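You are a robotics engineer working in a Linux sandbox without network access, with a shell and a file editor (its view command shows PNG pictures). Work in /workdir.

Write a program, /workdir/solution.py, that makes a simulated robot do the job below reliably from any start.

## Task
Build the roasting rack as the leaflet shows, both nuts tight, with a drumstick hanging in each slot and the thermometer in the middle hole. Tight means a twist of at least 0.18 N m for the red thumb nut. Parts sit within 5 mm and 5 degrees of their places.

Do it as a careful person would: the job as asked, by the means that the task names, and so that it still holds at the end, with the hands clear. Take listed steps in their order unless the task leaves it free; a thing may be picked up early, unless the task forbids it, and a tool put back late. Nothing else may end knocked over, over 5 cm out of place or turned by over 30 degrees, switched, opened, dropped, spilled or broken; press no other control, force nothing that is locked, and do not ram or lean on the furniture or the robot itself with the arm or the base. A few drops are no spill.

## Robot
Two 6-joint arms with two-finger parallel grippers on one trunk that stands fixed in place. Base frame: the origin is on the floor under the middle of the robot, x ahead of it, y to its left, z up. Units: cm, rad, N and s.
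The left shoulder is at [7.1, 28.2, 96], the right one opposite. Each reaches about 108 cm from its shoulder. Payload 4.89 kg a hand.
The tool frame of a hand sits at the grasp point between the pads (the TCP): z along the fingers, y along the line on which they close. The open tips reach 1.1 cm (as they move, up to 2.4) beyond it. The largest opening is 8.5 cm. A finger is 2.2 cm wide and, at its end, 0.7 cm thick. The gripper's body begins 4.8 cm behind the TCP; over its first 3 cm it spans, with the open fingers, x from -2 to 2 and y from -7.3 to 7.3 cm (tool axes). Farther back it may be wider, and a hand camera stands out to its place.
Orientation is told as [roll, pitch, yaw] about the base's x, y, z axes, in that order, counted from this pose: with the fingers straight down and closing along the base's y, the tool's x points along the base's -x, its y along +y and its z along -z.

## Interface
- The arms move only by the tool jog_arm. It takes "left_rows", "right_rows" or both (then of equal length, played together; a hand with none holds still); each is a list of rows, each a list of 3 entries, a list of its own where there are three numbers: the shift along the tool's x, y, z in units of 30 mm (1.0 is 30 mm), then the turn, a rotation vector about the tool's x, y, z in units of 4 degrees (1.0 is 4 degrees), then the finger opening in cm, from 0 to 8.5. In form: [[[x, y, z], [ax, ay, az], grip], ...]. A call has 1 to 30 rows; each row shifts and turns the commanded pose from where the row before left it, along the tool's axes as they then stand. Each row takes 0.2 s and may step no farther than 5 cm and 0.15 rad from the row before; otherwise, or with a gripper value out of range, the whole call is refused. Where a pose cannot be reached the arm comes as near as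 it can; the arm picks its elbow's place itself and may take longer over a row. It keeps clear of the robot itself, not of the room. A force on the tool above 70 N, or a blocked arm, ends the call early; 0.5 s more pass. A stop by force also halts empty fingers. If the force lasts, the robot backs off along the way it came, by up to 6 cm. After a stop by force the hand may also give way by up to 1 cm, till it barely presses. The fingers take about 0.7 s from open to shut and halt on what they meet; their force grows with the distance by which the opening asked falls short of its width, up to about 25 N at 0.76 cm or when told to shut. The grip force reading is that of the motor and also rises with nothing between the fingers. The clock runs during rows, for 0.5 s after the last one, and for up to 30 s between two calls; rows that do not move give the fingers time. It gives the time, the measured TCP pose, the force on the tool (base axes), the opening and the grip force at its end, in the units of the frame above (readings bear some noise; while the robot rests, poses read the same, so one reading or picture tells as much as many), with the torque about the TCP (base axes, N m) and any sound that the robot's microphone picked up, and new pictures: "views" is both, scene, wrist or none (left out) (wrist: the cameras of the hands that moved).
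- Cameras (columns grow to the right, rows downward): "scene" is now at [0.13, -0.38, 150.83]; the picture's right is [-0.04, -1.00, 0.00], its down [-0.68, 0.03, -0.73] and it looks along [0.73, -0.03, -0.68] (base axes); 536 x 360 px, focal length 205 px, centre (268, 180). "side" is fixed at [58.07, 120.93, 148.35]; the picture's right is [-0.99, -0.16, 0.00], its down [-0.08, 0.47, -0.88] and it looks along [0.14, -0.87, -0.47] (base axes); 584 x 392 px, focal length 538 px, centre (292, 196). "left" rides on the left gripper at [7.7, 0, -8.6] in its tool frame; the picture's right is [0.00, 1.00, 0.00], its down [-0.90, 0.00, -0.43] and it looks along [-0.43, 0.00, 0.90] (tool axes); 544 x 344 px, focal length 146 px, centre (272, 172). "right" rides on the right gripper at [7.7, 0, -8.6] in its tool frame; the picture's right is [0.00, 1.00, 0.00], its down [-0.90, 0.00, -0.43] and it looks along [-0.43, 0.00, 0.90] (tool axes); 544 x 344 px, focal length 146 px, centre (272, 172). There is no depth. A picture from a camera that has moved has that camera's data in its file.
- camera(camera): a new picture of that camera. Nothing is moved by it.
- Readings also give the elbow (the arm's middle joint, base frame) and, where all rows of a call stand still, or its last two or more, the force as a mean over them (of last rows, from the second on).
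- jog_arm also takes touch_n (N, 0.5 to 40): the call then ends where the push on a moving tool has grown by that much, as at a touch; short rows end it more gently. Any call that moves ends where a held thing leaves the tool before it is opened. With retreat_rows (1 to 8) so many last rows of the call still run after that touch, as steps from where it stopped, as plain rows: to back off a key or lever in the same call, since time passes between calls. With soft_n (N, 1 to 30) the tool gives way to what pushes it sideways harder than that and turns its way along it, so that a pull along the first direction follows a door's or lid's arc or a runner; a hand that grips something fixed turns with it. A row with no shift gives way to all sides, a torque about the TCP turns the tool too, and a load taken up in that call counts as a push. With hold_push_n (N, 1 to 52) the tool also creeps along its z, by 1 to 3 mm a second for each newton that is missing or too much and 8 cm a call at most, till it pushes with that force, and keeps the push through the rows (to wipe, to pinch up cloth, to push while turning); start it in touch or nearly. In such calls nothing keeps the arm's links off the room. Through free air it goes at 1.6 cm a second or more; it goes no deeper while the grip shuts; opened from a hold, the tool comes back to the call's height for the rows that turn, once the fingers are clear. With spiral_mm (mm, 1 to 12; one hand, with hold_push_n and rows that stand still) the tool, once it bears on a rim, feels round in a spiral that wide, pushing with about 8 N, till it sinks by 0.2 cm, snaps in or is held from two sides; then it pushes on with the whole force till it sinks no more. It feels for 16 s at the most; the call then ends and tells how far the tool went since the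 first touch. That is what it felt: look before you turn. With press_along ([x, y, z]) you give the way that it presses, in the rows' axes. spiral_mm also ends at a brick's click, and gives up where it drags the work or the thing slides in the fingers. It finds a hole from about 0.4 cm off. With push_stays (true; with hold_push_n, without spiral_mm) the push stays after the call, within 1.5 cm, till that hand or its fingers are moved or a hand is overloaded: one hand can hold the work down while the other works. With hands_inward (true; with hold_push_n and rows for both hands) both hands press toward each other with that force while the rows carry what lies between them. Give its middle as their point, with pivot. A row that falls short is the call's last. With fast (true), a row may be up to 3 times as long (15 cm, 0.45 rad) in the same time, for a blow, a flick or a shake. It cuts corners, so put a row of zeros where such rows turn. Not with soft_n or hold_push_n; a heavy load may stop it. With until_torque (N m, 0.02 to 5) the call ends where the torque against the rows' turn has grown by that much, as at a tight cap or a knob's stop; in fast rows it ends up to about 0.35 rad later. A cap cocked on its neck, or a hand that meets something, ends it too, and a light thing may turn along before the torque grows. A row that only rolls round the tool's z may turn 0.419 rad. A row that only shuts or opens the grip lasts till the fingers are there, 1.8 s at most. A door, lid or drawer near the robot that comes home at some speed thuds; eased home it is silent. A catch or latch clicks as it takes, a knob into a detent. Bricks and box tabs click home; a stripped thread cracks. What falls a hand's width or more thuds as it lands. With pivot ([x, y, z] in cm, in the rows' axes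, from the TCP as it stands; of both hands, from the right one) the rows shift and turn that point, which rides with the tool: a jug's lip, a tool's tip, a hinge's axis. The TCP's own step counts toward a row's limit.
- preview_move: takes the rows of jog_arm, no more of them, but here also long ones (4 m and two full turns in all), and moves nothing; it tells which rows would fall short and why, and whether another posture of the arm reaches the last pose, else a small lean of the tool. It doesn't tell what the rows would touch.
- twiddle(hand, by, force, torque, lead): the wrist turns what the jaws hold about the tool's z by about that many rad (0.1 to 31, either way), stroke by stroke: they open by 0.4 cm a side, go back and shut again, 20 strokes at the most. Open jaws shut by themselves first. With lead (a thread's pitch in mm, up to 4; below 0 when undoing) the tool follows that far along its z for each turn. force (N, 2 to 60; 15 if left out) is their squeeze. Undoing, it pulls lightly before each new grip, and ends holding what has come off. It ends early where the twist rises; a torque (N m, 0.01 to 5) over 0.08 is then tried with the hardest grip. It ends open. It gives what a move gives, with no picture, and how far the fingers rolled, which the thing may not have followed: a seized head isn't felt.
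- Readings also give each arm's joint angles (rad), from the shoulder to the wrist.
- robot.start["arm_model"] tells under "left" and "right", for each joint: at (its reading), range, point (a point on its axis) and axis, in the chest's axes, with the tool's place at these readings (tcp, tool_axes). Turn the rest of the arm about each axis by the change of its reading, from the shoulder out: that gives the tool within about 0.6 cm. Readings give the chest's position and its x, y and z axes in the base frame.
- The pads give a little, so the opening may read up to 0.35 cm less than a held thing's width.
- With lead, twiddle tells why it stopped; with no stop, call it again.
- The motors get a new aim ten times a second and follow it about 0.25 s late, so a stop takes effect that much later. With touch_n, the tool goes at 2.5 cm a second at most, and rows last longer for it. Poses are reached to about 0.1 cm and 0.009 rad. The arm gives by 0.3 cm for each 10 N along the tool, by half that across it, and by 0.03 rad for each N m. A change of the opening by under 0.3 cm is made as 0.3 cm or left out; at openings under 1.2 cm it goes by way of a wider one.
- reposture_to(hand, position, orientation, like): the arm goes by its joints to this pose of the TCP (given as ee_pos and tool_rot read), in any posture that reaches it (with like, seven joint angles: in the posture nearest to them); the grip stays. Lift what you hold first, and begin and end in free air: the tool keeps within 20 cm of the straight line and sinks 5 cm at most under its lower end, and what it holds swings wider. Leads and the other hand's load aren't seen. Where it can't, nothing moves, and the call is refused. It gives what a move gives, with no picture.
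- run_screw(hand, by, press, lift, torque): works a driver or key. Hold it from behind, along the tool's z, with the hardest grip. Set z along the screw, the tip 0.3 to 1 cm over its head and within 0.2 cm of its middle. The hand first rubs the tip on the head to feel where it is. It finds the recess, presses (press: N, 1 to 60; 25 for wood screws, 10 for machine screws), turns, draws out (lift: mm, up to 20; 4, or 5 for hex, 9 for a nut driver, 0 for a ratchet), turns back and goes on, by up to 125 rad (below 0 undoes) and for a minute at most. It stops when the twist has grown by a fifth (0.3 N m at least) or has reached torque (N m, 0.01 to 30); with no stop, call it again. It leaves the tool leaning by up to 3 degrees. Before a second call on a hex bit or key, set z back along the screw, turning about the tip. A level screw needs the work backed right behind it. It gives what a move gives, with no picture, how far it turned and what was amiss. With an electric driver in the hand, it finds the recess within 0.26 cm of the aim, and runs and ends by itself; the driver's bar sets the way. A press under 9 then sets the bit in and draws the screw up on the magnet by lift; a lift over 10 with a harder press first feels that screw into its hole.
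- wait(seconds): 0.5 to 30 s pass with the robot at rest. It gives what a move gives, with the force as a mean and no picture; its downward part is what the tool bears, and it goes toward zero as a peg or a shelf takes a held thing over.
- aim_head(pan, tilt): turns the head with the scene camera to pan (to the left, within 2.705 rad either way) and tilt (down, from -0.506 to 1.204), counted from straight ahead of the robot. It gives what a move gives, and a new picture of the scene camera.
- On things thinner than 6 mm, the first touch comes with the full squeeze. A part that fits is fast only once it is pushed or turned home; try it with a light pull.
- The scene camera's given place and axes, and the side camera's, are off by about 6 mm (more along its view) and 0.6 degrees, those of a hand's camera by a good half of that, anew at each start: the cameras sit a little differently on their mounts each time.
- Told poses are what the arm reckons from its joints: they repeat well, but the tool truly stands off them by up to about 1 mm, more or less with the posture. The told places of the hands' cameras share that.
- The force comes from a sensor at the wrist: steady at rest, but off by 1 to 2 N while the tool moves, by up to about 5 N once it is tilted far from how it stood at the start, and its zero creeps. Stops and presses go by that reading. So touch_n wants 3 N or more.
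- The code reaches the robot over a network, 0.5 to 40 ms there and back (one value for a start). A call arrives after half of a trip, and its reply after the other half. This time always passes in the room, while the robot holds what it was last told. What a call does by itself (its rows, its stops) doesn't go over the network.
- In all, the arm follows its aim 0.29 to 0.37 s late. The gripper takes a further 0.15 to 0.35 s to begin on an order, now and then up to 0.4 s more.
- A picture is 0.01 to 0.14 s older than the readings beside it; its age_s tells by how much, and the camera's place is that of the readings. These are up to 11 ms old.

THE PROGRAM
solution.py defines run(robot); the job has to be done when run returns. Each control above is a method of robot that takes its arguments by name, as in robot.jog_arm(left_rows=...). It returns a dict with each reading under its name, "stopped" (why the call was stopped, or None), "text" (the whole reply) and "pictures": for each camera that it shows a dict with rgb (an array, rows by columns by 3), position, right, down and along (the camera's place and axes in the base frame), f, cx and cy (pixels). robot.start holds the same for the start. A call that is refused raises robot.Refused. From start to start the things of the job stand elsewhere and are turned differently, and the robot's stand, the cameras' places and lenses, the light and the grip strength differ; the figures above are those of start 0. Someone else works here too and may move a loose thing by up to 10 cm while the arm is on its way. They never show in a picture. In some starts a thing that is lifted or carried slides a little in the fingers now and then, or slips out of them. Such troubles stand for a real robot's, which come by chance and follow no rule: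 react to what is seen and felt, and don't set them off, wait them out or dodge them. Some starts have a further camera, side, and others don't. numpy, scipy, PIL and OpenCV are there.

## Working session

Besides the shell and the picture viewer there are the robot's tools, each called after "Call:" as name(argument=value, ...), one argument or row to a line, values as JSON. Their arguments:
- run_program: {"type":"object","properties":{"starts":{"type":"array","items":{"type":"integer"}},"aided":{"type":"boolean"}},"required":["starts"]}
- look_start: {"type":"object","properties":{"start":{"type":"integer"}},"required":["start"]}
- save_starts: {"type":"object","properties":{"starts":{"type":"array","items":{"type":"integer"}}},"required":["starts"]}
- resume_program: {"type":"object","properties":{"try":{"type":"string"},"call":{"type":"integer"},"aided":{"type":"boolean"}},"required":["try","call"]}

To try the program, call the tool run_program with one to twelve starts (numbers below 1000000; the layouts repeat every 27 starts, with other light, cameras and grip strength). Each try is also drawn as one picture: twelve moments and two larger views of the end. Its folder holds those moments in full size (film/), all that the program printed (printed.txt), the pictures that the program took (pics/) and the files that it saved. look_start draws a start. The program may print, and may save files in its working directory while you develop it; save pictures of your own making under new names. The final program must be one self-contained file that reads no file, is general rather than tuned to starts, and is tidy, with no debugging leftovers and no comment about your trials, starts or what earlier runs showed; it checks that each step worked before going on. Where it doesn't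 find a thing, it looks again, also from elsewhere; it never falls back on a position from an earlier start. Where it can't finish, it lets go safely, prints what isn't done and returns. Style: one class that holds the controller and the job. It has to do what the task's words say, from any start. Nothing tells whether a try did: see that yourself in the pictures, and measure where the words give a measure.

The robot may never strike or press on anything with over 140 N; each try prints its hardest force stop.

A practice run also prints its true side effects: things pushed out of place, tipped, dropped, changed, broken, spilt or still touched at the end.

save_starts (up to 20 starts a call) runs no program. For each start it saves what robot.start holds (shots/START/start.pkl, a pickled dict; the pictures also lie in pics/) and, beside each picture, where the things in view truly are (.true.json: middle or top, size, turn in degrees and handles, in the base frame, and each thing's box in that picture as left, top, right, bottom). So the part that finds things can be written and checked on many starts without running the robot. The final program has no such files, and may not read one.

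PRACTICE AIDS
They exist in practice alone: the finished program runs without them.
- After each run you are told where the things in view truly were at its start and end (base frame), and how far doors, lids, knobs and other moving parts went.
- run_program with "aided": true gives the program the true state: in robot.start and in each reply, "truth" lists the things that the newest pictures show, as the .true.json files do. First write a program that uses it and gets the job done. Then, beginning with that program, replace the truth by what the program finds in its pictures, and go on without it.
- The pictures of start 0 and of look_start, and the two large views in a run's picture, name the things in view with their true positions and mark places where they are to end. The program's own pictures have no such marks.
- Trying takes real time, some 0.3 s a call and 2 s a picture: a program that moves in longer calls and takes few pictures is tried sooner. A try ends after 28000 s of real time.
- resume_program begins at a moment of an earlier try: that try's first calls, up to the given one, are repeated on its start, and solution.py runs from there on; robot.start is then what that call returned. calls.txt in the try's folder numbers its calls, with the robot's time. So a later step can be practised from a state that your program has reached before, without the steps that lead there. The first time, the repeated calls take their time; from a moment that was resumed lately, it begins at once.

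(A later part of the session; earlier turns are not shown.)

```bash
cd /workdir && cat src/f_job.py
```

```text
class RackBuilder:
    """The controller of both arms, and the job.

    A step that goes wrong raises RuntimeError and is tried anew; LookupError, where no way on is found, ends the job.
    """

    def __init__(self, robot):
        self.robot = robot
        self.reading = robot.start
        self.opening = {hand: 8.5 for hand in SIDE}
        self.mount = {hand: frame() for hand in SIDE}
        self.held = {hand: None for hand in SIDE}
        self.hop = 0.13 * X
        self.things, self.survey = [], []
        self.pan, self.board = thing("pan", "pan", frame()), None

    # Readings and plain moves

    def call(self, control, **arguments):
        """Runs a control of the robot and tells why it was stopped, if it was."""
        try:
            self.reading = getattr(self.robot, control)(**arguments)
        except self.robot.Refused as refusal:
            raise RuntimeError(f"{control} was refused: {refusal}") from refusal
        for hand, part in self.held.items():
            if part:
                part.pose = self.tool(hand) @ part.grip
        return self.reading["stopped"]

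    def tool(self, hand):
        axes = Rotation.from_euler("xyz", self.reading[hand + "_tool_rot"]).as_matrix() @ DOWNWARD
        return frame(self.reading[hand + "_ee_pos"], axes)

    def gap(self, hand):
        return self.reading[hand + "_finger_gap"]

    def jog(self, hand, poses, **options):
        """Runs the tool through the poses; tells whether something stopped it."""
        for first in range(0, len(poses), 30):
            way = [self.tool(hand), *poses[first:first + 30]]
            if norm(at(way[1]) - at(way[0])) > 4.9 or norm(swing(way[0], way[1])) > 0.148:
                return True
            rows = [[(at(inv(a), at(b)) / 3).tolist(), (np.degrees(swing(a, b)) / 4).tolist(), self.opening[hand]]
                    for a, b in zip(way, way[1:])]
            stopped = self.call("jog_arm", **{hand + "_rows": rows}, **options)
            self.check_hold(hand)
            if stopped:
                return True
        return False

    def move(self, hand, goal, step=1.0, within=0.6):
        """A straight move through free air."""
        for _ in range(4):
            stopped = self.jog(hand, straight(hand, self.tool(hand), goal, step))
            miss = apart(self.tool(hand), goal)
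            if miss < within:
                return
            if stopped and norm(self.reading[hand + "_wrist_force"]) > 15:
                break
        if miss > 1.0:
            raise RuntimeError(f"the {hand} arm was held up")

    def feel(self, hand, goal, force, step=0.3):
        """A straight move that ends at a touch; tells whether there was one."""
        return self.jog(hand, between(self.tool(hand), goal, step, 0.05), touch_n=force)

    def set_jaws(self, hand, opening):
        self.opening[hand] = float(np.clip(opening, 0, 8.5))
        if self.jog(hand, [self.tool(hand)]):
            self.jog(hand, [self.tool(hand)])
        for _ in range(4):
            before = self.gap(hand)
            self.call("wait", seconds=0.5)
            if abs(self.gap(hand) - before) < 0.05:
                return

    def heft(self, hand):
        """The load on the tool, as a mean over a few small lifts, since each move leaves the reading a little off."""
        start, loads = self.tool(hand), []
        for height in (0.4, 0.55, 0.7):
            self.jog(hand, between(self.tool(hand), shifted(start, height * Z), 0.05, 0.1))
            self.call("wait", seconds=1.0)
            loads.append(-self.reading[hand + "_wrist_force"][2])
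        return np.mean(loads)

    def is_empty(self, hand):
        return self.gap(hand) < 0.3 or self.reading[hand + "_grasp_force"] < 0.6

    def check_hold(self, hand):
        """Raises if the held part is gone; the soft grip on a drumstick may read as none, so a look decides."""
        part = self.held[hand]
        if not part or not self.is_empty(hand):
            return
        if part.kind != "drumstick" or not has_colour(part, [self.look(hand)], self.solids(part), 0.8):
            self.held[hand], part.grip, part.lost = None, None, True
            raise RuntimeError(f"the {part.name} slipped out of the fingers")

    # Keeping clear

    def solids(self, *but):
        return np.vstack([box((0, 0, 0))] + [placed(SOLIDS[t.kind], t.pose) for t in self.things
                                             if t not in but and not t.lost])

    def arm_solids(self, hand):
        pose = self.tool(hand)[None]
        return as_solids(np.vstack([carried(hand_balls(self.gap(hand)), pose)[0], posture(hand, pose)[2][0]]))

    def room(self, hand, poses, gap, *but, load=None, other_arm=True):
        """For each pose of the tool, the least clearance of arm and load; -9 where it is out of reach."""
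        spare, roll, arm = posture(hand, poses)
        room = np.full(len(poses), -9.0)
        able = (spare > 0.1) & (np.abs(roll) < ROLL_LIMIT)
        if able.any():
            balls = hand_balls(gap)
            if load:
                balls = np.vstack([balls, as_balls(placed(SOLIDS[load.kind], load.grip))])
            balls = np.concatenate([carried(balls, poses[able]), arm[able]], 1)
            room[able] = clearance(balls, self.solids(load, *but))
            if other_arm:
                between_arms = clearance(balls, self.arm_solids(OTHER[hand])) - ARM_MARGIN + MARGIN
                room[able] = np.minimum(room[able], between_arms)
        return room

    def route(self, hand, goal, margin=MARGIN):
        """Poses that lead to the goal by clear, straight legs, or None."""
        ends, gap, load = np.array([self.tool(hand), goal]), self.opening[hand], self.held[hand]
        at_ends = self.room(hand, ends, gap, load=load)
        if at_ends[1] < -0.4:
            return None
        stops = [shifted(end, shift) for end in ends
                 for shift in ((0, 0, 5), (0, 0, 12), (0, 0, 22), (-7, 0, 1), (-14, 0, 4), (-10, 0, 14), (-20, 0, 20))]
        stops += [backed(end, 9) for end in ends] + [PARK[hand]]
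        stops += [frame((x, y * SIDE[hand], 112), aim(25)) for x, y in ((60, 15), (72, 35))]
        stops = np.concatenate([ends, np.array(stops)[self.room(hand, np.array(stops), gap, load=load) > 1]])

        def is_clear(a, b):
            poses = straight(hand, stops[a], stops[b], 2.0)
            needed = [min(room - 0.3, 0.6 * room) + 0.05 * margin * np.array([apart(pose, end) for pose in poses])
                      for room, end in zip(at_ends, ends)]
            return np.all(self.room(hand, poses, gap, load=load) >= np.minimum(margin, np.minimum(*needed)))

        lengths = np.array([[8 + apart(a, b) for b in stops] for a in stops])
        cleared = set()
        while True:
            before = dijkstra(lengths, indices=0, return_predecessors=True)[1]
            if before[1] < 0:
                return None
            path = [1]
            while path[0]:
                path.insert(0, before[path[0]])
            for leg in zip(path, path[1:]):
                if leg not in cleared and not is_clear(*leg):
                    lengths[leg] = np.inf
                    break
                cleared.add(leg)
            else:
                return stops[path[1:]]

    def go(self, hand, goal, within=0.6):
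        """Takes the tool to the goal round all that is known; the other arm makes way if it has to."""
        other = OTHER[hand]
        legs = self.route(hand, goal)
        if legs is None and not self.held[other] and apart(self.tool(other), PARK[other]) > 3:
            self.follow(other, self.route(other, PARK[other], 1.5), 1.0)
            legs = self.route(hand, goal)
        self.follow(hand, self.route(hand, goal, 0.8) if legs is None else legs, within)

    def follow(self, hand, legs, within):
        if legs is None:
            raise RuntimeError(f"the {hand} arm has no clear way")
        for count, leg in enumerate(legs, 1):
            for _ in range(3 if self.holds_post(hand) else 0):
                if not self.jog(hand, straight(hand, self.tool(hand), leg, 1.0), touch_n=5):
                    break
                if self.make_up_slide(hand):
                    raise RuntimeError("the post slid down in the fingers and touched something")
            self.move(hand, leg, 2.0 if self.held[hand] else 3.5, within if count == len(legs) else 1.0)

    def park(self, hand):
        if apart(self.tool(hand), PARK[hand]) > 3:
            self.go(hand, PARK[hand], 1.0)

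    # Looking

    def look(self, camera):
        self.call("wait", seconds=0.5)
        picture = self.robot.camera(camera=camera)["pictures"][camera]
        axes = Rotation.from_matrix(np.column_stack([picture[k] for k in ("right", "down", "along")])).as_matrix()
        exposed = picture["rgb"].astype(np.float32) * float(0.95 / max(np.percentile(picture["rgb"], 95), 50))
        view = Record(rgb=cv2.GaussianBlur(exposed, (0, 0), 0.6), slopes={},
                      f=picture["f"], centre=np.array([picture["cx"], picture["cy"]]) - 0.5,
                      pose=frame(picture["position"], axes) @ self.mount.get(camera, frame()),
                      free=np.zeros(picture["rgb"].shape[:2], np.float32),
                      other_arm=np.vstack([self.arm_solids(hand) for hand in SIDE if hand != camera]))
        view.free[3:-3, 3:-3] = 1
        if camera in SIDE:
            mask_fingers(view, self.tool(camera), self.gap(camera))
        return view

    def look_from(self, hand, poses):
        """Views from those of the poses that the hand can get to."""
        views = []
        for pose in poses:
            if self.room(hand, pose[None], self.opening[hand], other_arm=False)[0] > MARGIN:
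                self.go(hand, pose, 1.0)
                views.append(self.look(hand))
        return views

    def measure(self, views, *wanted, least=SEEN):
        """Fits things, each given with its play, to the views; tells whether all of them show."""
        for item, play in wanted:
            item.play, item.blockers = play, self.solids(item)
            if item.grip is not None:
                item.hinge = inv(item.grip)
            else:
                item.hinge = inv(item.pose) @ frame(middle_of(item))
        before = [item.pose for item, _ in wanted]
        fit([item for item, _ in wanted], views)
        for (item, _), pose in zip(wanted, before):
            if item.support < least:
                item.pose = pose
        for hand, part in self.held.items():
            if part:
                part.grip = inv(self.tool(hand)) @ part.pose
        return all(item.support >= least for item, _ in wanted)

    def search(self, kind, views, poses, spots, *but, play=RESTING, span=3.0, count=1, earlier=(), least=SEEN):
        """The best showing things of a kind that lie as one of the poses does, near one of the spots.

        What showed in the earlier views as well does not count.
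        """
        step = min(span / 7, 0.4)
        shifts = grid((-span, span, step), (-span, span, step), 0)
        shape, blockers, hits, tried, found = OUTLINES[kind], self.solids(*but), [], [], []
        for spot, pose in itertools.product(spots, poses):
            now, then = (rate(nearest(some, spot), shape, shifted(pose, spot), shifts, blockers=blockers)
                         for some in (views, earlier))
            best = (now - then).argmax()
            hits.append((now[best] - then[best], shifted(pose, spot + shifts[best])))
        for _, pose in sorted(hits, key=lambda hit: -hit[0]):
            if len(tried) < 6 + 3 * count and all(apart(pose, other) > 3 for other in tried):
                if kind not in KINDS or is_plausible(thing(kind, kind, pose), views, blockers):
                    item = fitted(kind, pose, nearest(views, at(pose)), play, blockers)
                    item.support -= rate(nearest(earlier, at(pose)), shape, item.pose, blockers=blockers)[0]
                    tried.append(pose)
                    found.append(item)
        chosen = []
        for item in sorted(found, key=lambda item: -item.support):
            taken = any(norm(middle_of(item) - middle_of(other)) < (12 if kind == "tray" else 2.4) for other in chosen)
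            if item.support >= least and not taken and len(chosen) < count:
                item.name = f"{kind} {len(chosen) + 1}" if count > 1 else kind
                chosen.append(item)
        return chosen

    def surfaces(self):
        """Spots, in the board's axes, all over what a part may lie on: board, table and fitted rail."""
        on_table = grid((-BOARD[0] - 3, BOARD[0] + 6, 6), (-BOARD[1] - 10, BOARD[1] + 10, 6), -BOARD_THICKNESS)
        spots = [grid((-15, 15, 6), (-42, 42, 6), 0), on_table[(np.abs(on_table[:, :2]) > BOARD).any(1)]]
        spots += [at(inv(self.board.pose) @ rail.pose, grid(0, (-18, 18, 6), 0))
                  for rail in self.parts("rail") if rail.seated]
        return np.vstack(spots)

    def search_board(self, kind, views, poses, spots=None, **options):
        """A search at the given spots of the board, or all over and around it."""
        spots = at(self.board.pose, self.surfaces() if spots is None else spots)
        spots = spots[np.min([norm(spots - at(view.pose), axis=1) for view in views], 0) < 48]
        if kind in KINDS and KINDS[kind].hue:
            points = spots[:, None] + grid((-3, 3, 1), (-3, 3, 1), (0, 2, 1))
            votes = sum(coloured(view, project(view, points)[0], KINDS[kind].hue)[0].astype(int) for view in views)
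            spots = spots[votes.max(1, initial=0) >= min(len(views), 2)]
        poses = [frame(axes=self.board.pose[:3, :3]) @ pose for pose in poses]
        return self.search(kind, views, poses, spots, **options)

    def search_fallen(self, kind, views):
        """Parts that may lie on anything: single views give hints, and all of them tell height and slope."""
        how, found = KINDS[kind], []
        earlier = [] if how.hue else self.survey
        for view in views:
            alike = sorted(earlier, key=lambda other: apart(other.pose, view.pose))[:1]
            for hint in self.search_board(kind, [view], how.fallen, count=2, earlier=alike):
                middle = middle_of(hint)
                sight = (at(view.pose) - middle) / (at(view.pose) - middle)[2]
                poses = [frame(axes=turn(np.cross(sight, hint.pose[:3, 2]), slope)) @ shifted(hint.pose, -middle)
                         for slope in range(-24, 25, 8)]
                spots = middle + np.arange(-1.5, 5, 0.75)[:, None] * sight
                found += self.search(kind, views, poses, spots, play=LOOSE, span=1.5, earlier=earlier)
        return found

    # Taking stock

    def locate_pan(self, views, spots, yaws, step):
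        """Searches for the pan round the spots, in height as well; tells whether it shows."""
        shifts, hits = step * grid((-4, 4, 1), (-4, 4, 1), (-7, 7, 1.4)), []
        for spot, yaw in itertools.product(spots, yaws):
< truncated lines 297-614 >
...ld[hand]
        way = self.easiest(hand, part, poses, inv(part.grip), KINDS[part.kind].release, entry, 2.4)
        if way.cost == np.inf:
            raise RuntimeError(f"the {part.name} cannot be brought to its place as it is held")
        return way.tool

    def put_down(self, hand, rest):
        part = self.held[hand]
        goal = self.tool_for(hand, [rest], 3 * Z)
        self.go(hand, shifted(goal, 2 * Z), 0.3)
        self.feel(hand, shifted(goal, -0.5 * Z), 4, 0.15)
        self.release(hand, part)
        part.pose = matched(part, rest)

    # Fitting a part to its seat

    def move_rack(self, motion):
        for item in self.things:
            if item.seated:
                item.pose = motion @ item.pose

    def across_posts(self):
        """The pose of a rail that lies on the posts."""
        tops = [at(post.pose, (POST_SHOULDER + RAIL_THICKNESS) * Z) for post in self.parts("post")]
        right, left = sorted(tops, key=lambda top: top[1])
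        return frame((left + right) / 2, turn(Z, np.degrees(np.arctan2(right[0] - left[0], left[1] - right[1]))))

    def track_rack(self, views, *but):
        """Follows the rack, which may slide on the board, by its rail."""
        rail = self.parts("rail")[0]
        rail.pose = self.across_posts()
        rail.pose[2, 3] = self.pan.pose[2, 3] + RAIL_LEVEL
        poses = [frame(axes=turn(Z, a) @ rail.pose[:3, :3]) for a in np.arange(-2, 2.1, 0.5)]
        for found in self.search("rail", views, poses, [at(rail.pose)], rail, *but, play=LEVEL, span=1.0):
            self.move_rack(found.pose @ inv(rail.pose))

    def find_rack(self):
        """Looks for the rack afresh, by its pan, in case it has been moved far."""
        views = self.overview("left") + self.overview("right")
        poses = [frame(axes=turn(Z, a) @ self.pan.pose[:3, :3]) for a in range(-15, 16, 3)]
        spots = at(self.pan.pose) + grid((-9, 9, 6), (-9, 9, 6), 0)
        for found in self.search("pan", views, poses, spots, self.pan, *self.parts("socket"), play=LEVEL):
            if apart(found.pose, self.pan.pose) > 0.8:
                self.move_rack(found.pose @ inv(self.pan.pose))

    def observe(self, cameras, part, play, supports):
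        """Measures a part together with the things that are to bear it; tells whether all of them show."""
        views = [self.look(camera) for camera in cameras]
        if self.parts("rail")[0].seated:
            self.track_rack(views, part)
        if part.kind == "drumstick" and part.grip is not None:
            pivoted = [part.pose @ inv(part.grip) @ frame(axes=turn(Y, a)) @ part.grip for a in range(-24, 25, 4)]
            part.pose = max(pivoted, key=lambda pose: rate(views, part.shape, pose)[0])
        return self.measure(views, (part, play), *((item, BUILT[item.kind]) for item in supports),
                            least=KINDS[part.kind].seen if part.grip is None else KINDS[part.kind].seen_held)

    def align(self, hand, seat):
        """Brings the held part just before its seat, while the cameras see the two together.

        Returns the pose of the tool that has it seated.
        """
        part = self.held[hand]
        self.go(hand, shifted(self.tool_for(hand, seat.poses(), seat.entry), seat.entry + seat.standoff), 0.3)
        self.bring_watcher(hand, part, seat, Y if part.kind == "drumstick" else None)
        self.make_up_slide(hand, OTHER[hand])
        for attempt in range(4):
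            supports = [] if attempt and part.kind == "rail" else seat.supports
            if not self.observe(self.cameras(hand, seat), part, KINDS[part.kind].in_hand, supports):
                raise RuntimeError(f"the {part.name} or its place does not show")
            goal = self.tool_for(hand, seat.poses(), seat.entry)
            if attempt and apart(self.tool(hand), shifted(goal, seat.entry)) < 0.4:
                break
            self.move(hand, shifted(goal, seat.entry), 0.7, 0.3)
        return goal

    def cameras(self, hand, seat):
        return [hand, OTHER[hand]] if len(seat.points()) else [hand]

    def bring_watcher(self, hand, part, seat, across=None):
        """Has the other hand watch a seat across a direction, else across the working hand's sight."""
        if OTHER[hand] in self.cameras(hand, seat):
            self.opening[OTHER[hand]] = 2.0
            sight = seat.points()[0] - at(self.tool(hand) @ CAMERA)
            self.watch(OTHER[hand], seat.points(), part, [sight if across is None else across])

    def hops(self):
        """Offsets at which to try a hole: its measured place first, then ever farther round about it."""
        for count in range(6):
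            self.hop = turn(Z, 137) @ self.hop
            yield np.sqrt(count) * self.hop

    def push_home(self, hand, seat, goal):
        """Lowers the held part till it bears, and lets it go; short of its seat, it hops and tries again."""
        part = self.held[hand]
        force, slack = {"post": (10, 1.8), "rail": (6, 0.35), "thermometer": (4, 3.5)}[part.kind]
        for hop in self.hops():
            self.move(hand, shifted(goal, hop + seat.entry - 0.2 * Z), 0.5, 0.3)
            self.feel(hand, shifted(goal, hop - 0.3 * Z), force, 0.15)
            if self.tool(hand)[2, 3] - goal[2, 3] < slack:
                return self.release(hand, part)
        self.move(hand, shifted(goal, seat.entry), 0.5)
        raise RuntimeError(f"the {part.name} did not go in")

    def start_nut(self, hand, seat, goal):
        self.park(OTHER[hand])
        for hop in self.hops():
            self.move(hand, shifted(goal, hop + seat.entry - 0.2 * Z), 0.5, 0.3)
            if self.start_thread(hand, shifted(goal, hop)):
                return
            self.move(hand, shifted(self.tool(hand), 0.4 * Z), 0.3)
        raise RuntimeError(f"the {self.held[hand].name} did not catch its thread")

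    def start_thread(self, hand, goal):
        """Sets the nut on its stud and turns it on; if it has caught, it then lifts the post and the rail's end."""
        nut = self.held[hand]
        free = self.heft(hand)
        self.feel(hand, shifted(goal, -0.8 * Z), 4, 0.1)
        forth = min(ROLL_LIMIT - 0.3 - posture(hand, self.tool(hand)[None])[1][0], 3.5)
        back = min(forth - 2.5, 0)
        rolls = np.r_[np.arange(0, back, -0.14), np.arange(back, forth, 0.14)]
        self.jog(hand, [nut.pose @ frame(axes=turn(Z, -np.degrees(r))) @ inv(nut.grip) for r in rolls], hold_push_n=4)
        down = self.tool(hand)
        if self.heft(hand) - free < 1.0:
            return False
        self.move(hand, down, 0.1, 0.1)
        return True

    def tighten(self, hand, nut, seat):
        """Runs a nut down its thread, till it lies on the rail and stands the torque.

        A leaning hand walks the loose rack along as it turns, so in between it draws it back, and a little beyond.
        """
        leaning = lean(nut.pose) > 2
        self.held[hand], nut.grip, rolled = None, None, 0
        for _ in range(7):
            stopped = self.call("twiddle", hand=hand, by=31, force=15, torque=TIGHT, lead=1.0) or ""
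            rolled += self.reading["fingers rolled"]
            if "torque asked" in stopped or "nothing" in stopped:
                break
            if leaning:
                drift = (at(self.tool(hand), finger_reach(0) * Z) - at(seat.final())) * (1, 1, 0)
                self.set_jaws(hand, 0)
                self.jog(hand, between(self.tool(hand), shifted(self.tool(hand), -1.5 * drift), 0.1, 0.1))
        nut.pose, nut.seated, nut.lost = seat.final(), "torque asked" in stopped, "torque asked" not in stopped
        self.set_jaws(hand, KINDS["nut"].release)
        self.move(hand, shifted(self.tool(hand), 3 * Z))
        if nut.seated and rolled < 15:
            raise LookupError(f"the {nut.name} jams before it is down")
        self.track_rack([self.look(hand)], nut)

    def hang(self, hand, seat, goal):
        """Slides a drumstick into its slot; it may pivot in the soft grip, so a look tells if it went in."""
        drumstick = self.held[hand]
        for count, aside in enumerate(np.outer((0, 0.22, -0.22), Y)):
            goal = self.align(hand, seat) if count else goal
            self.move(hand, shifted(goal, aside + seat.entry), 0.5, 0.3)
            self.feel(hand, shifted(goal, aside + Z + 0.2 * X), 5, 0.3)
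            self.observe(SIDE, drumstick, KINDS["drumstick"].in_hand, [])
            if at(inv(seat.final()) @ drumstick.pose, KNUCKLE[0][0] * Z)[0] > -0.9:
                self.feel(hand, shifted(goal, aside - 0.2 * Z), 3, 0.12)
                return self.release(hand, drumstick)
            self.move(hand, shifted(goal, seat.entry), 0.5)
        raise RuntimeError(f"the {drumstick.name} did not go into its slot")

    def nudge(self, hand, drumstick, seat):
        """Pushes a hanging drumstick by its knuckle, with shut fingers, to the end of its slot."""
        axes = self.tool(hand)[:3, :3]
        edge = finger_reach(0) * axes[:, 2] + 1.1 * axes[:, 0]
        self.set_jaws(hand, 0)
        for _ in range(3):
            goal = frame(at(seat.final(), (-1.2, 0, KNUCKLE[0][0] + 0.35)) - edge, axes)
            self.go(hand, shifted(goal, -3.5 * X), 0.3)
            self.feel(hand, goal, 3, 0.25)
            self.move(hand, shifted(goal, -3.5 * X), 0.7)
            if self.inspect(hand, drumstick, seat) or drumstick.lost:
                return
        print(f"Not quite home: {seat.name} hangs short of the slot's end.")
        drumstick.seated = True

    def inspect(self, hand, part, seat):
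        """Looks whether the part which was just let go sits in its place."""
        part.pose, part.lost = matched(part, seat.final()), False
        with contextlib.suppress(RuntimeError):
            self.bring_watcher(hand, part, seat)
        if not self.observe(self.cameras(hand, seat), part, LET_GO, []):
            part.lost = not self.measure(self.look_round(part), (part, LET_GO), least=KINDS[part.kind].seen)
        final = seat.final()
        miss = at(inv(final), middle_of(part)) - KINDS[part.kind].middle
        if not part.lost and norm(miss) < 0.6 and lean(inv(final) @ part.pose) < 6:
            part.pose, part.seated = shifted(part.pose, -miss[2] * Z), True
        return part.seated

    def place(self, hand, seat):
        """Fits the held part and checks it; one that slips out at its seat may have dropped into it."""
        part = self.held[hand]
        try:
            seat.fit(hand, seat, self.align(hand, seat))
        except RuntimeError:
            if not part.lost or part.kind == "nut" or norm(at(part.pose) - at(seat.final())) > 10:
                raise
            self.release(hand, part)
        seat.check(hand, part, seat)
        if not part.seated:
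            raise RuntimeError(f"the {part.name} does not sit in its place")

    def install(self, seat):
        """Gets a part into a seat, going at it anew when something goes wrong."""
        for attempt in range(7):
            try:
                if attempt in (2, 4):
                    self.empty_hands()
                    self.find_rack()
                holding = [hand for hand in SIDE if self.held[hand]]
                return self.place(holding[0] if holding else self.fetch(seat), seat)
            except RuntimeError as trouble:
                print(f"Trouble with {seat.name}: {trouble}.")
        raise RuntimeError(f"{seat.name} failed again and again")

    def empty_hands(self):
        """Puts what a hand holds down on the board, at the nearest place that it can get to."""
        for hand, part in self.held.items():
            for height, rest in itertools.product((0, 2), self.resting_places(part) if part else []):
                with contextlib.suppress(RuntimeError):
                    if self.held[hand]:
                        self.put_down(hand, shifted(rest, height * Z))
                        part.lost = True

    def stand_clear(self):
        self.empty_hands()
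        for hand in SIDE:
            with contextlib.suppress(RuntimeError):
                self.park(hand)

    # The job

    def seats(self):
        """The places to fill, in the leaflet's order.

        Each tells the part's final pose, the poses to bring it to, the way back out from there,
        the points that have to be seen, the things that bear it, and the steps that fit and check it.
        """
        pan, rail = self.pan, self.parts("rail")[0]

        def seat(name, kind, base, supports, entry, standoff, points, poses=(frame(),), final=frame(),
                 fit=self.push_home, check=self.inspect):
            return Record(name=name, kind=kind, supports=supports, entry=entry, standoff=standoff, fit=fit,
                          check=check, points=lambda: at(base(), points),
                          poses=lambda: [base() @ pose for pose in poses], final=lambda: base() @ final)

        def on(item, point):
            return lambda: frame(at(item.pose, point), levelled(pan.pose)[:3, :3])

        def leaning(*angles):
            return [frame(axes=turn(Y, angle)) for angle in angles]

        for socket in self.parts("socket")[::-1]:
            yield seat("the post in the " + socket.name, "post", on(socket, -SOCKET_DEPTH * Z), [socket],
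                       entry=3.9 * Z, standoff=2.6 * Z, points=(3.3 * Z, 4.0 * Z, 6.5 * Z))
        yield seat("the rail", "rail", self.across_posts, self.parts("post"),
                   entry=1.7 * Z, standoff=0.5 * Z - 6 * X, points=np.zeros((0, 3)))
        for hand, side in reversed(SIDE.items()):
            yield seat(f"the {hand} nut", "nut", on(rail, (0, side * POST_SPAN, STUD)), [rail],
                       entry=0.8 * Z, standoff=0.8 * Z, points=(0.2 * Z, 2.4 * Z), poses=leaning(0, -1.5, -3, -4.5),
                       final=frame(-STUD * Z), fit=self.start_nut, check=self.tighten)
        neck = frame(-KNUCKLE[0][0] * Z)
        for slot in (2, 1, 0, 3, 4, 5):
            yield seat(f"the drumstick in slot {slot + 1}", "drumstick", on(rail, (SLOT_END - 0.62, SLOTS[slot], 0)),
                       [rail], entry=Z - 4 * X, standoff=-X, points=(0.2 * Z, -3 * X + 1.3 * Z),
                       poses=[pose @ neck for pose in leaning(*range(0, 16, 3))], final=neck,
                       fit=self.hang, check=self.nudge)
        yield seat("the thermometer", "thermometer", on(rail, PROBE_HOLE), [rail],
                   entry=7.4 * Z, standoff=1.2 * Z, points=(0.2 * Z, 1.2 * Z))

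    def build(self):
        undone, seats = ["the whole rack"], []
        try:
            self.take_stock()
            seats = self.seats()
            for seat in seats:
                undone = [seat.name]
                self.install(seat)
            print("The rack is built.")
        except (RuntimeError, LookupError) as trouble:
            print(f"Stopped, as {trouble}. Not done: {', '.join(undone + [seat.name for seat in seats])}.")
        self.stand_clear()


def run(robot):
    RackBuilder(robot).build()
```

```bash
cd /workdir && sed -n 292,620p src/f_job.py
```

```text
    def locate_pan(self, views, spots, yaws, step):
        """Searches for the pan round the spots, in height as well; tells whether it shows."""
        shifts, hits = step * grid((-4, 4, 1), (-4, 4, 1), (-7, 7, 1.4)), []
        for spot, yaw in itertools.product(spots, yaws):
            pose = frame(spot, turn(Z, yaw) @ self.pan.pose[:3, :3])
            rates = rate(views, pan_outline, pose, shifts, 2.0)
            hits.append((rates.max(), shifted(pose, shifts[rates.argmax()])))
        pans = [thing("pan", "pan", pose) for _, pose in sorted(hits, key=lambda hit: -hit[0])[:4]]
        for pan in pans:
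            pan.play = (3, 3, 3, 0, 0, 8)
            fit([pan], views, (4, 4, 3, 3, 2, 2, 1.4, 1.4))
        best = max(pans, key=lambda pan: pan.support)
        if best.support > 0.3:
            self.pan = best
        return best.support > 0.3

    def find_pan(self):
        views = []
        for ahead, inward, tilt in ((0, 0, 0), (12, 15, 15), (0, 15, 35)):
            for hand, side in SIDE.items():
                self.move(hand, frame(at(PARK[hand]) + (ahead, -side * inward, 0), aim(tilt)), 3.5, 1.0)
            views += [self.look(camera) for camera in ("left", "right", "scene")]
            if self.locate_pan(views, grid((66, 105, 13), (-26, 26, 13), 80), (-8, 0, 8), 1.5):
                return
        raise LookupError("the pan was not found")

    def overview(self, hand, back=0.0):
        """Views of one half of the board from above, with the camera turned all ways."""
        side = SIDE[hand]
        spots = ((-14, 34, 24, 20, 0), (-3, 45, 21, 5, 0), (-2, 30, 21, 0, 0), (-8, 24, 21, 0, -90),
                 (-10, 8, 21, 0, 0), (-8, 14, 21, 0, 90), (0, 20, 22, 30, 150))
        views = self.look_from(hand, [frame(at(self.pan.pose, (x - back, side * y, z)), aim(tilt, 0, side * spin))
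                                      for x, y, z, tilt, spin in spots])
        self.park(hand)
        return views

    def calibrate(self, hand, views):
        """Fits the place of a hand's camera, and the pan's, to views of the pan; tells whether they agree."""
        if not self.locate_pan(views, [at(self.pan.pose)], (-2, 0, 2), 0.7):
            return False
        self.pan.play, mount = (1, 1, 1, 0, 0, 2), frame()
        for self.pan.shape in (pan_outline, sockets_outline):
            mount = mount @ fit([self.pan], views, (4, 4, 3, 3, 2, 2, 1.4, 1, 1, 0.7, 0.7), MOUNT)
        correction = np.r_[at(mount), np.degrees(swing(frame(), mount))]
        if self.pan.support < 0.45 or np.any(np.abs(correction) > 3.5 * np.array(MOUNT)):
            return False
        self.mount[hand] = mount
        return True

    def take_stock(self):
        """Finds the whole kit, and where the hands' cameras truly sit."""
        self.find_pan()
        for hand in SIDE:
            for back in (0, 3, 6):
                own = self.overview(hand, back)
                if self.calibrate(hand, own):
                    break
            else:
                raise LookupError(f"the {hand} camera does not make out the pan")
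            self.survey += own
        self.find_kit(self.survey)
        for nut in self.parts("nut"):
            if not self.identify(nut):
                self.find_again(nut)

    def find_kit(self, views):
        self.measure(views, (self.pan, (1, 1, 1, 0, 0, 2)))
        level = self.pan.pose @ frame(BOARD_LEVEL * Z)
        boards = self.search("board", views, [frame(axes=level[:3, :3])], [at(level)], play=LEVEL, span=8)
        if not boards:
            raise LookupError("the board was not found")
        self.board = boards[0]
        self.things += [self.board, thing("stands", "stands", self.board.pose), self.pan]
        self.things += [thing(hand + " socket", "socket", self.pan.pose @ frame(side * POST_SPAN * Y))
                        for hand, side in SIDE.items()]
        for item in self.things[2:]:
            item.seated = True
        self.things += self.search_board("tray", views, [frame()], play=LEVEL, count=2)
        for kind, count in KIT:
            self.find_parts(kind, count, views)

    def find_parts(self, kind, count, views):
        how = KINDS[kind]
        parts = self.search_board(kind, views, how.stowed, how.stands, count=count)
        if len(parts) < count:
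            views = views + self.overview("left", 6) + self.overview("right", 6)
            parts = self.search_board(kind, views, how.stowed, how.stands, count=count, least=0.75 * SEEN)
        if len(parts) < count:
            parts = self.search_board(kind, views, how.stowed + how.fallen, play=LOOSE, count=count)
        if len(parts) < count:
            raise LookupError(f"{len(parts)} of {count} {kind}s were found")
        self.things += parts

    def parts(self, kind):
        return [item for item in self.things if item.kind == kind]

    def watch(self, hand, points, part, across):
        """Brings a hand's camera to where it sees the points of a part well, and across the given directions."""
        middle = np.mean(points, 0)
        ways = grid((-5, 55, 20), (-90, 90, 15), (16, 36, 4), (-35, 35, 35))
        poses = np.array([self.tool(hand)] + [sighting(middle, aim(tilt, heading), distance, right)
                                              for tilt, heading, distance, right in ways])
        poses = poses[self.room(hand, poses, self.opening[hand]) > MARGIN + 0.1]
        solids, costs = np.vstack([self.solids(part), self.arm_solids(OTHER[hand])]), []
        for pose in poses:
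            camera = pose @ CAMERA
            sight, seen = middle - at(camera), at(inv(camera), points)
            framed = (np.abs(seen[:, 0]) < 1.5 * seen[:, 2]) & (np.abs(seen[:, 1] / seen[:, 2] + 0.42) < 0.6)
            alike = max([(unit(sight) @ unit(direction)) ** 2 for direction in across], default=0)
            missed = np.mean(hidden(at(camera), points, solids) | ~framed)
            costs.append(norm(sight) / 6 + 5 * alike + 2 * abs(unit(sight)[2] + 0.5) + 10 * missed
                         + apart(pose, self.tool(hand)) / 40)
        for k in np.argsort(costs)[:8]:
            legs = self.route(hand, poses[k])
            if legs is not None:
                return self.follow(hand, legs, 1.0)
        raise RuntimeError(f"the {hand} hand has no place to watch from")

    def look_round(self, part):
        """Views of a part from three sides, close by."""
        hand, views = "left" if part.pose[1, 3] > 0 else "right", []
        self.park(OTHER[hand])
        for _ in range(3):
            with contextlib.suppress(RuntimeError):
                self.watch(hand, middle_of(part) + np.vstack([np.eye(3), -np.eye(3)[:2]]), part,
                           [middle_of(part) - at(view.pose) for view in views])
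            views.append(self.look(hand))
        return views

    def identify(self, part):
        """Makes out from close by which way round a loose part lies; tells whether it shows."""
        how, part.lost = KINDS[part.kind], False
        views, blockers = self.look_round(part), self.solids(part)
        reverse = part.pose @ frame(how.middle, turn(Y, 180)) @ frame(-how.middle)
        guesses = [(pose, TURNED, 0.04) for pose in how.stowed + how.fallen]
        merits = []
        for pose, play, bonus in guesses + [(part.pose, LOOSE, 0), (reverse, LOOSE, 0)]:
            guess = fitted(part.kind, shifted(pose, middle_of(part) - at(pose, how.middle)), views, play, blockers)
            guess = fitted(part.kind, guess.pose, views, play, blockers)
            if part.kind == "nut":
                bonus += filling(views, guess) + shading(views, guess.pose)
            merits.append((guess.support + 0.03 * (lean(pose) < 1) + bonus, guess))
        best = max(merits, key=lambda merit: merit[0])[1]
        part.pose, part.support = best.pose, best.support
        part.lost = best.support < how.seen or not is_plausible(part, views, blockers)
        return not part.lost

    def find_again(self, part):
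        """Looks for a part that is not where it was: first on that side of the board, then all over."""
        how, views, was, part.lost = KINDS[part.kind], [], at(part.pose), True
        for back, hand in itertools.product((0, 8), sorted(SIDE, key=lambda h: SIDE[h] * (at(self.pan.pose) - was)[1])):
            views = views[-7:] + self.overview(hand, back)
            found = self.search_board(part.kind, views, how.stowed, how.stands)
            if not any(guess.support > 0.5 for guess in found):
                found += self.search_fallen(part.kind, views)
            for guess in sorted(found, key=lambda guess: -guess.support)[:2]:
                part.pose = guess.pose
                if self.identify(part):
                    if part.kind == "post" and lean(part.pose) > 30:
                        part.pose = toppled_from(part.pose, was)
                    return
        raise LookupError(f"the {part.name} was not found again")

    # Taking and leaving

    def easiest(self, hand, part, poses, grasp, gap, entry, back):
        """The easiest way to have this grasp on a part at one of the poses, which it enters or leaves by entry."""
        poses = variants(part.kind, poses)
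        tools = poses @ grasp
        outside = tools.copy()
        outside[:, :3, 3] += entry
        stages = tools, outside, backed(tools, back)
        room = np.min([self.room(hand, stage, gap, part, other_arm=False) for stage in stages], 0)
        spare, roll = np.min([posture(hand, stage)[0] for stage in stages], 0), posture(hand, tools)[1]
        leans, slope = np.array([lean(pose) for pose in poses]), np.abs(tools[:, 1, 2])
        cost = (np.interp(room, (-0.4, 0, 0.15, 1.5), (20, 3, 1.35, 0)) + np.maximum(2 - spare, 0) / 2
                + 0.2 * np.abs(roll) + 2 * slope + leans / 5)
        if part.kind == "drumstick":
            cost += 20 * np.maximum(ASKEW - slope, 0) * (leans > 60)
        cost += 1.5 * hidden(at(poses[0], KINDS[part.kind].middle), (stages[2] @ CAMERA)[:, :3, 3], self.solids(part))
        cost += sum(norm(tools - way.tool, axis=(1, 2)) < 1 for way in part.tried if way.hand == hand)
        if self.held[hand]:
            cost += np.array([apart(tool, self.tool(hand)) for tool in outside]) / 10
        cost[room < -0.4] = np.inf
        best = cost.argmin()
        return Record(cost=cost[best] - leans.min() / 5, hand=hand, tool=tools[best], pose=poses[best])

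    def ways(self, part, poses, gap, entry, back=6.5, relays=True):
        """The easiest way for each hand and grasp."""
        how, ways = KINDS[part.kind], []
        for (rank, grasp), hand in itertools.product(enumerate(how.grasps + how.relays * relays), SIDE):
            way = self.easiest(hand, part, poses, grasp, gap, entry, back)
            way.cost += 0.25 * min(rank, 6)
            ways.append(way)
        return ways

    def resting_places(self, part):
        """Poses on the board with free room round them, the nearest first."""
        if part.kind == "rail":
            return [self.board.pose @ frame(RAIL_REST)]
        spots = grid((-BOARD[0] + 3.5, BOARD[0] - 3, 2.5), (-36, 36, 4), 0)
        poses = np.array([self.board.pose @ shifted(rest, spot) for spot in spots for rest in KINDS[part.kind].rests])
        poses = poses[clearance(carried(as_balls(SOLIDS[part.kind]), poses), self.solids(part, self.board)) > 2.5]
        return sorted(poses, key=lambda pose: norm(at(pose) - at(part.pose)) + lean(pose))

    def options(self, part, seat, regrasps):
        """The ways to take a part for a seat, each with its whole cost and the stop where it gets a new grasp."""
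        how = KINDS[part.kind]
        onward = [way.cost for way in self.ways(part, seat.poses(), how.release, seat.entry, 2.4, relays=False)]
        onward = np.r_[onward, np.full(len(SIDE) * len(how.relays), np.inf)]
        stops = [None] * len(onward)
        rests = self.resting_places(part) if regrasps else []
        at_rests = np.array([[way.cost for way in self.ways(part, [rest], how.opening, how.lift * Z)]
                             for rest in rests])
        for _ in range(regrasps if rests else 0):
            detours = 3 + norm(np.array(rests)[:, :3, 3] - at(part.pose), axis=1) / 20
            via = at_rests + ((at_rests + onward).min(1) + detours)[:, None]
            for k in np.flatnonzero(via.min(0) < onward):
                onward[k], stops[k] = via[:, k].min(), rests[via[:, k].argmin()]
        same_side = np.sign(seat.final()[1, 3] - self.pan.pose[1, 3]) * part.pose[1, 3] / 30
        return [Record(cost=take.cost + cost - same_side, part=part, take=take, stop=stop)
                for take, cost, stop in zip(self.ways(part, [part.pose], how.opening, how.lift * Z), onward, stops)]

    def plan(self, seat):
        """Which part to take for a seat, and how; one that lies in the way there comes first."""
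        loose = [part for part in self.parts(seat.kind) if not part.seated]
        in_the_way = [part for part in loose if norm(at(part.pose) - at(seat.final())) < 6]
        for parts, (regrasps, affordable) in itertools.product((in_the_way, loose), ((0, 7), (3, np.inf))):
            options = [option for part in parts for option in self.options(part, seat, regrasps)
                       if option.cost < affordable]
            if options:
                return min(options, key=lambda option: option.cost)
        for part in loose:
            part.lost = True
        raise RuntimeError(f"no {seat.kind} can be taken to its place")

    def fetch(self, seat):
        """Takes up a part for a seat, and tells with which hand."""
        for _ in range(10):
            for part in self.parts(seat.kind):
                if part.lost:
                    self.find_again(part)
            plan = self.plan(seat)
            plan.part.tried.append(plan.take)
            if self.take(plan.take.hand, plan.part, inv(plan.part.pose) @ plan.take.tool):
                if plan.stop is None:
                    return plan.take.hand
                self.put_down(plan.take.hand, plan.stop)
        raise LookupError(f"no {seat.kind} could be taken")

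    def take(self, hand, part, grasp):
        """Looks twice on the way in, then grips and lifts; tells False if the part was not where expected."""
        how = KINDS[part.kind]
        self.opening[hand] = how.opening
        for distance, allowed in ((6.5, 1.5), (3.5, 0.4)):
            before = middle_of(part)
            self.go(hand, backed(part.pose @ grasp, distance), 0.3)
            view, standing = self.look(hand), part.kind in ("post", "thermometer") and lean(part.pose) < 10
            if not hidden(at(view.pose), before[None], self.solids(part))[0]:
                shows = self.measure([view], (part, STANDING if standing else RESTING), least=how.seen)
                part.lost = not (shows and (part.support > 0.45 or is_plausible(part, [view], self.solids(part))))
            if part.lost or norm(middle_of(part) - before) > allowed:
                return False
        goal = part.pose @ grasp
        self.move(hand, backed(goal, 3), within=0.3)
        self.feel(hand, goal, 5, 0.5)
        if apart(self.tool(hand), goal) < 0.7:
            self.close_on(hand, part)
        if self.is_empty(hand) or abs(self.gap(hand) - how.width) > 0.7:
            self.set_jaws(hand, how.opening)
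            self.move(hand, backed(self.tool(hand), 4))
            part.lost = True
            return False
        miss = at(inv(self.tool(hand)), at(goal)) * (1, 0, 1)
        spin = min(variants(part.kind, [frame()]), key=lambda spin: abs((grasp[:3, 1] @ spin[:3, 1]) - 1))
        self.held[hand], part.grip, part.tried = part, frame(miss) @ inv(grasp) @ spin, []
        self.move(hand, shifted(self.tool(hand), how.lift * Z), 0.7)
        self.make_up_slide(hand)
        return True

    def holds_post(self, hand):
        """Whether the hand holds a post upright."""
        part = self.held[hand]
        return part is not None and part.kind == "post" and lean(part.pose) < 30

    def make_up_slide(self, hand, *cameras):
        """Lifts a held post by as much as it has slid down in the fingers; tells whether it had.

        Its foot is where the edges of its sides end.
        """
        post, heights, slid = self.held[hand], np.arange(5, -7, -0.2), False
        for _ in range(4 if self.holds_post(hand) else 0):
            views = [self.look(camera) for camera in (hand, *cameras)]
            rates = rate(views, shaft_outline, post.pose, heights[:, None] * post.pose[:3, 2])
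            foot = heights[np.cumsum(rates - 0.35).argmax()]
            if abs(foot) < 0.9 or not 9.8 < at(inv(post.grip))[2] - foot < 18:
                break
            post.grip, slid = post.grip @ frame(foot * Z), True
            self.move(hand, shifted(self.tool(hand), max(-foot, 0) * Z), 0.7)
        return slid

    def close_on(self, hand, part):
        """Shuts the jaws: fully on a rigid part, and just firmly enough on a drumstick, by a short last stroke."""
        if part.kind != "drumstick":
            return self.set_jaws(hand, 0)
        opening = SOFT_GRIP
        for _ in range(3):
            for slack in (0.7, 0.32, 0):
                self.set_jaws(hand, opening + slack)
            force = self.reading[hand + "_grasp_force"]
            if 2.6 < force < 7 or (force < 7 and opening == LEAST_GRIP):
                return
            opening = max(opening + np.clip((force - 4.4) / 35, -0.06, 0.06), LEAST_GRIP)

    def release(self, hand, part):
        self.held[hand], part.grip = None, None
        self.set_jaws(hand, KINDS[part.kind].release)
        self.move(hand, backed(self.tool(hand), 5))

    def tool_for(self, hand, poses, entry):
        """The pose of the tool that has the held part at one of these poses."""
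        part = self.held[hand]
        way = self.easiest(hand, part, poses, inv(part.grip), KINDS[part.kind].release, entry, 2.4)
        if way.cost == np.inf:
            raise RuntimeError(f"the {part.name} cannot be brought to its place as it is held")
        return way.tool

    def put_down(self, hand, rest):
```

```bash
cd /workdir && cat runs/056_start257/printed.txt; sed -n 250,400p runs/056_start257/calls.txt | cut -c1-150; python tools/calls.py 056_start257 254 400 3 0.7
```

```text
Trouble with the left nut: the nut 1 did not catch its thread.
Trouble with the left nut: the nut 1 slipped out of the fingers.
Trouble with the drumstick in slot 4: the left arm has no clear way.
Trouble with the drumstick in slot 4: the left arm has no clear way.
Trouble with the drumstick in slot 4: the left arm has no clear way.
Trouble with the drumstick in slot 4: the left arm has no clear way.
Trouble with the drumstick in slot 4: the left arm has no clear way.
Trouble with the drumstick in slot 4: the left arm has no clear way.
Trouble with the drumstick in slot 4: the left arm has no clear way.
Stopped, as the drumstick in slot 4 failed again and again. Not done: the drumstick in slot 4, the drumstick in slot 5, the drumstick in slot 6, the thermometer.
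250 572.3 s jog_arm
251 573.7 s jog_arm
252 576.3 s jog_arm
253 577.4 s wait
254 577.4 s camera
255 578.4 s wait
256 578.4 s camera
257 579.9 s jog_arm
258 580.9 s wait
259 580.9 s camera
260 582.0 s wait
261 582.0 s camera
262 586.9 s jog_arm
263 587.7 s jog_arm
264 590.1 s jog_arm
265 591.6 s wait
266 593.2 s jog_arm
267 594.8 s wait
268 596.2 s jog_arm
269 597.7 s wait
270 601.6 s jog_arm
271 606.0 s jog_arm
272 608.4 s jog_arm
273 609.9 s wait
274 612.1 s jog_arm
275 613.6 s wait
276 614.4 s jog_arm
277 615.9 s wait
278 616.9 s jog_arm
279 621.5 s jog_arm
280 624.0 s jog_arm
281 625.5 s wait
282 626.9 s jog_arm
283 628.4 s wait
284 630.0 s jog_arm
285 631.5 s wait
286 635.1 s jog_arm
287 639.5 s jog_arm
288 642.0 s jog_arm
289 643.5 s wait
290 645.6 s jog_arm
291 647.2 s wait
292 648.4 s jog_arm
293 649.9 s wait
294 650.9 s jog_arm
295 655.5 s jog_arm
296 657.9 s jog_arm
297 659.4 s wait
298 660.8 s jog_arm
299 662.3 s wait
300 663.5 s jog_arm
301 665.0 s wait
302 668.6 s jog_arm
303 673.0 s jog_arm
304 675.4 s jog_arm
305 676.9 s wait
306 678.8 s jog_arm
307 680.2 s wait
308 681.5 s jog_arm
309 683.0 s wait
310 684.0 s jog_arm
311 688.6 s jog_arm
312 691.0 s jog_arm
313 692.5 s wait
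314 693.7 s jog_arm
315 695.2 s wait
316 696.6 s jog_arm
317 698.1 s wait
318 701.6 s jog_arm
319 706.0 s jog_arm
320 708.4 s jog_arm
321 709.9 s wait
322 712.1 s jog_arm
323 713.6 s wait
324 714.8 s jog_arm
325 716.3 s wait
326 717.4 s jog_arm
327 722.0 s jog_arm
328 724.4 s jog_arm
329 725.9 s wait
330 727.7 s jog_arm
331 729.2 s wait
332 730.4 s jog_arm
333 731.9 s wait
334 735.7 s jog_arm
335 740.1 s jog_arm
336 742.5 s jog_arm
337 744.0 s wait
338 746.3 s jog_arm
339 747.8 s wait
340 749.0 s jog_arm
341 750.5 s wait
342 751.5 s jog_arm
343 756.1 s jog_arm
344 758.5 s jog_arm
345 760.0 s wait
346 761.0 s jog_arm
347 762.5 s wait
348 763.9 s jog_arm
349 765.4 s wait
350 769.0 s jog_arm
351 773.4 s jog_arm
352 775.8 s jog_arm
353 777.3 s wait
354 779.5 s jog_arm
355 781.0 s wait
356 782.0 s jog_arm
357 783.5 s wait
358 784.5 s jog_arm
359 785.5 s jog_arm
360 790.0 s jog_arm
361 791.0 s wait
362 791.0 s camera
363 792.0 s wait
364 792.0 s camera
365 793.7 s jog_arm
366 794.7 s wait
367 794.7 s camera
368 795.7 s wait
369 795.7 s camera
370 800.6 s jog_arm
371 801.4 s jog_arm
372 803.8 s jog_arm
373 805.3 s wait
374 806.9 s jog_arm
375 808.4 s wait
376 809.7 s jog_arm
377 811.2 s wait
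378 814.5 s jog_arm
379 817.7 s jog_arm
380 820.4 s jog_arm
381 821.4 s wait
382 821.4 s camera
383 823.1 s jog_arm
384 824.1 s wait
385 824.1 s camera
386 825.7 s jog_arm
387 826.7 s wait
388 826.8 s camera
389 830.2 s jog_arm
390 831.2 s wait
391 831.2 s camera
392 834.7 s jog_arm
393 835.7 s wait
394 835.7 s camera
395 839.1 s jog_arm
396 840.2 s wait
397 840.2 s camera
398 842.8 s jog_arm
399 843.8 s wait
400 843.8 s camera
254 s/290_left.png [ 81.47  26.47 106.11] [ 0.42 -0.11 -0.9 ]
256 /292_right.png [ 70.04  10.89 100.52] [ 0.99 -0.   -0.17]
259 s/296_left.png [ 81.79  26.68 105.3 ] [ 0.41 -0.12 -0.9 ]
261 /298_right.png [ 70.03  10.9  100.52] [ 0.99 -0.   -0.17]
362 s/404_left.png [ 95.73  28.38 106.02] [-0.38 -0.21 -0.9 ]
364 /406_right.png [ 70.75   8.73 108.71] [ 0.87 -0.   -0.49]
367 s/409_left.png [ 95.56  28.08 105.22] [-0.38 -0.22 -0.9 ]
369 /411_right.png [ 70.75   8.74 108.71] [ 0.87  0.   -0.49]
382 s/425_left.png [ 65.19  40.04 108.36] [ 0.71  0.   -0.7 ]
385 s/428_left.png [ 78.07  50.87 107.81] [ 0.51  0.   -0.86]
388 s/431_left.png [ 79.77  35.91 108.63] [ 0.43  0.   -0.9 ]
391 s/434_left.png [ 81.3   37.69 108.57] [ 0.   -0.42 -0.91]
394 s/437_left.png [ 71.31  14.05 108.59] [ 0.43 -0.   -0.9 ]
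397 s/440_left.png [ 81.21  12.34 108.63] [ 0.    0.43 -0.9 ]
400 s/444_left.png [ 90.75  22.02 111.69] [ 0.13  0.22 -0.97]
```

View /workdir/v/a.png

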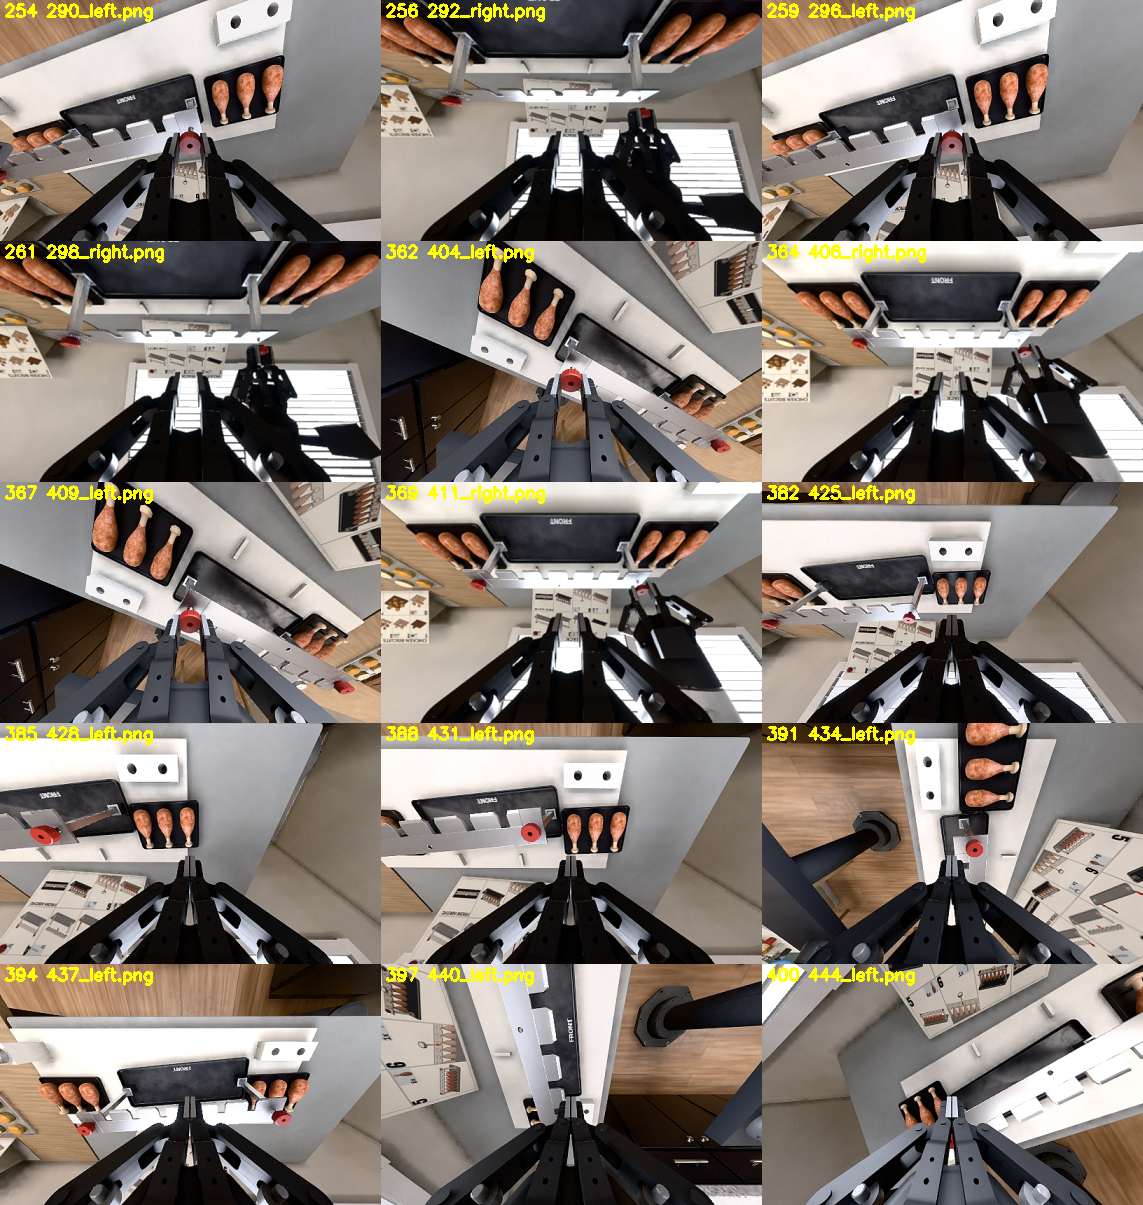

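```bash
cd /workdir && cat > solution.py <<'E'
import numpy as np
def run(robot):
    print(robot.start["text"][:1500])
    r = robot.wait(seconds=1.0)
    print(r["text"][:1200])
    for c in ("left", "right", "scene"):
        robot.camera(camera=c)
    try:
        robot.camera(camera="side")
    except Exception as e:
        print(e)
E
```

```text
(no output)
```

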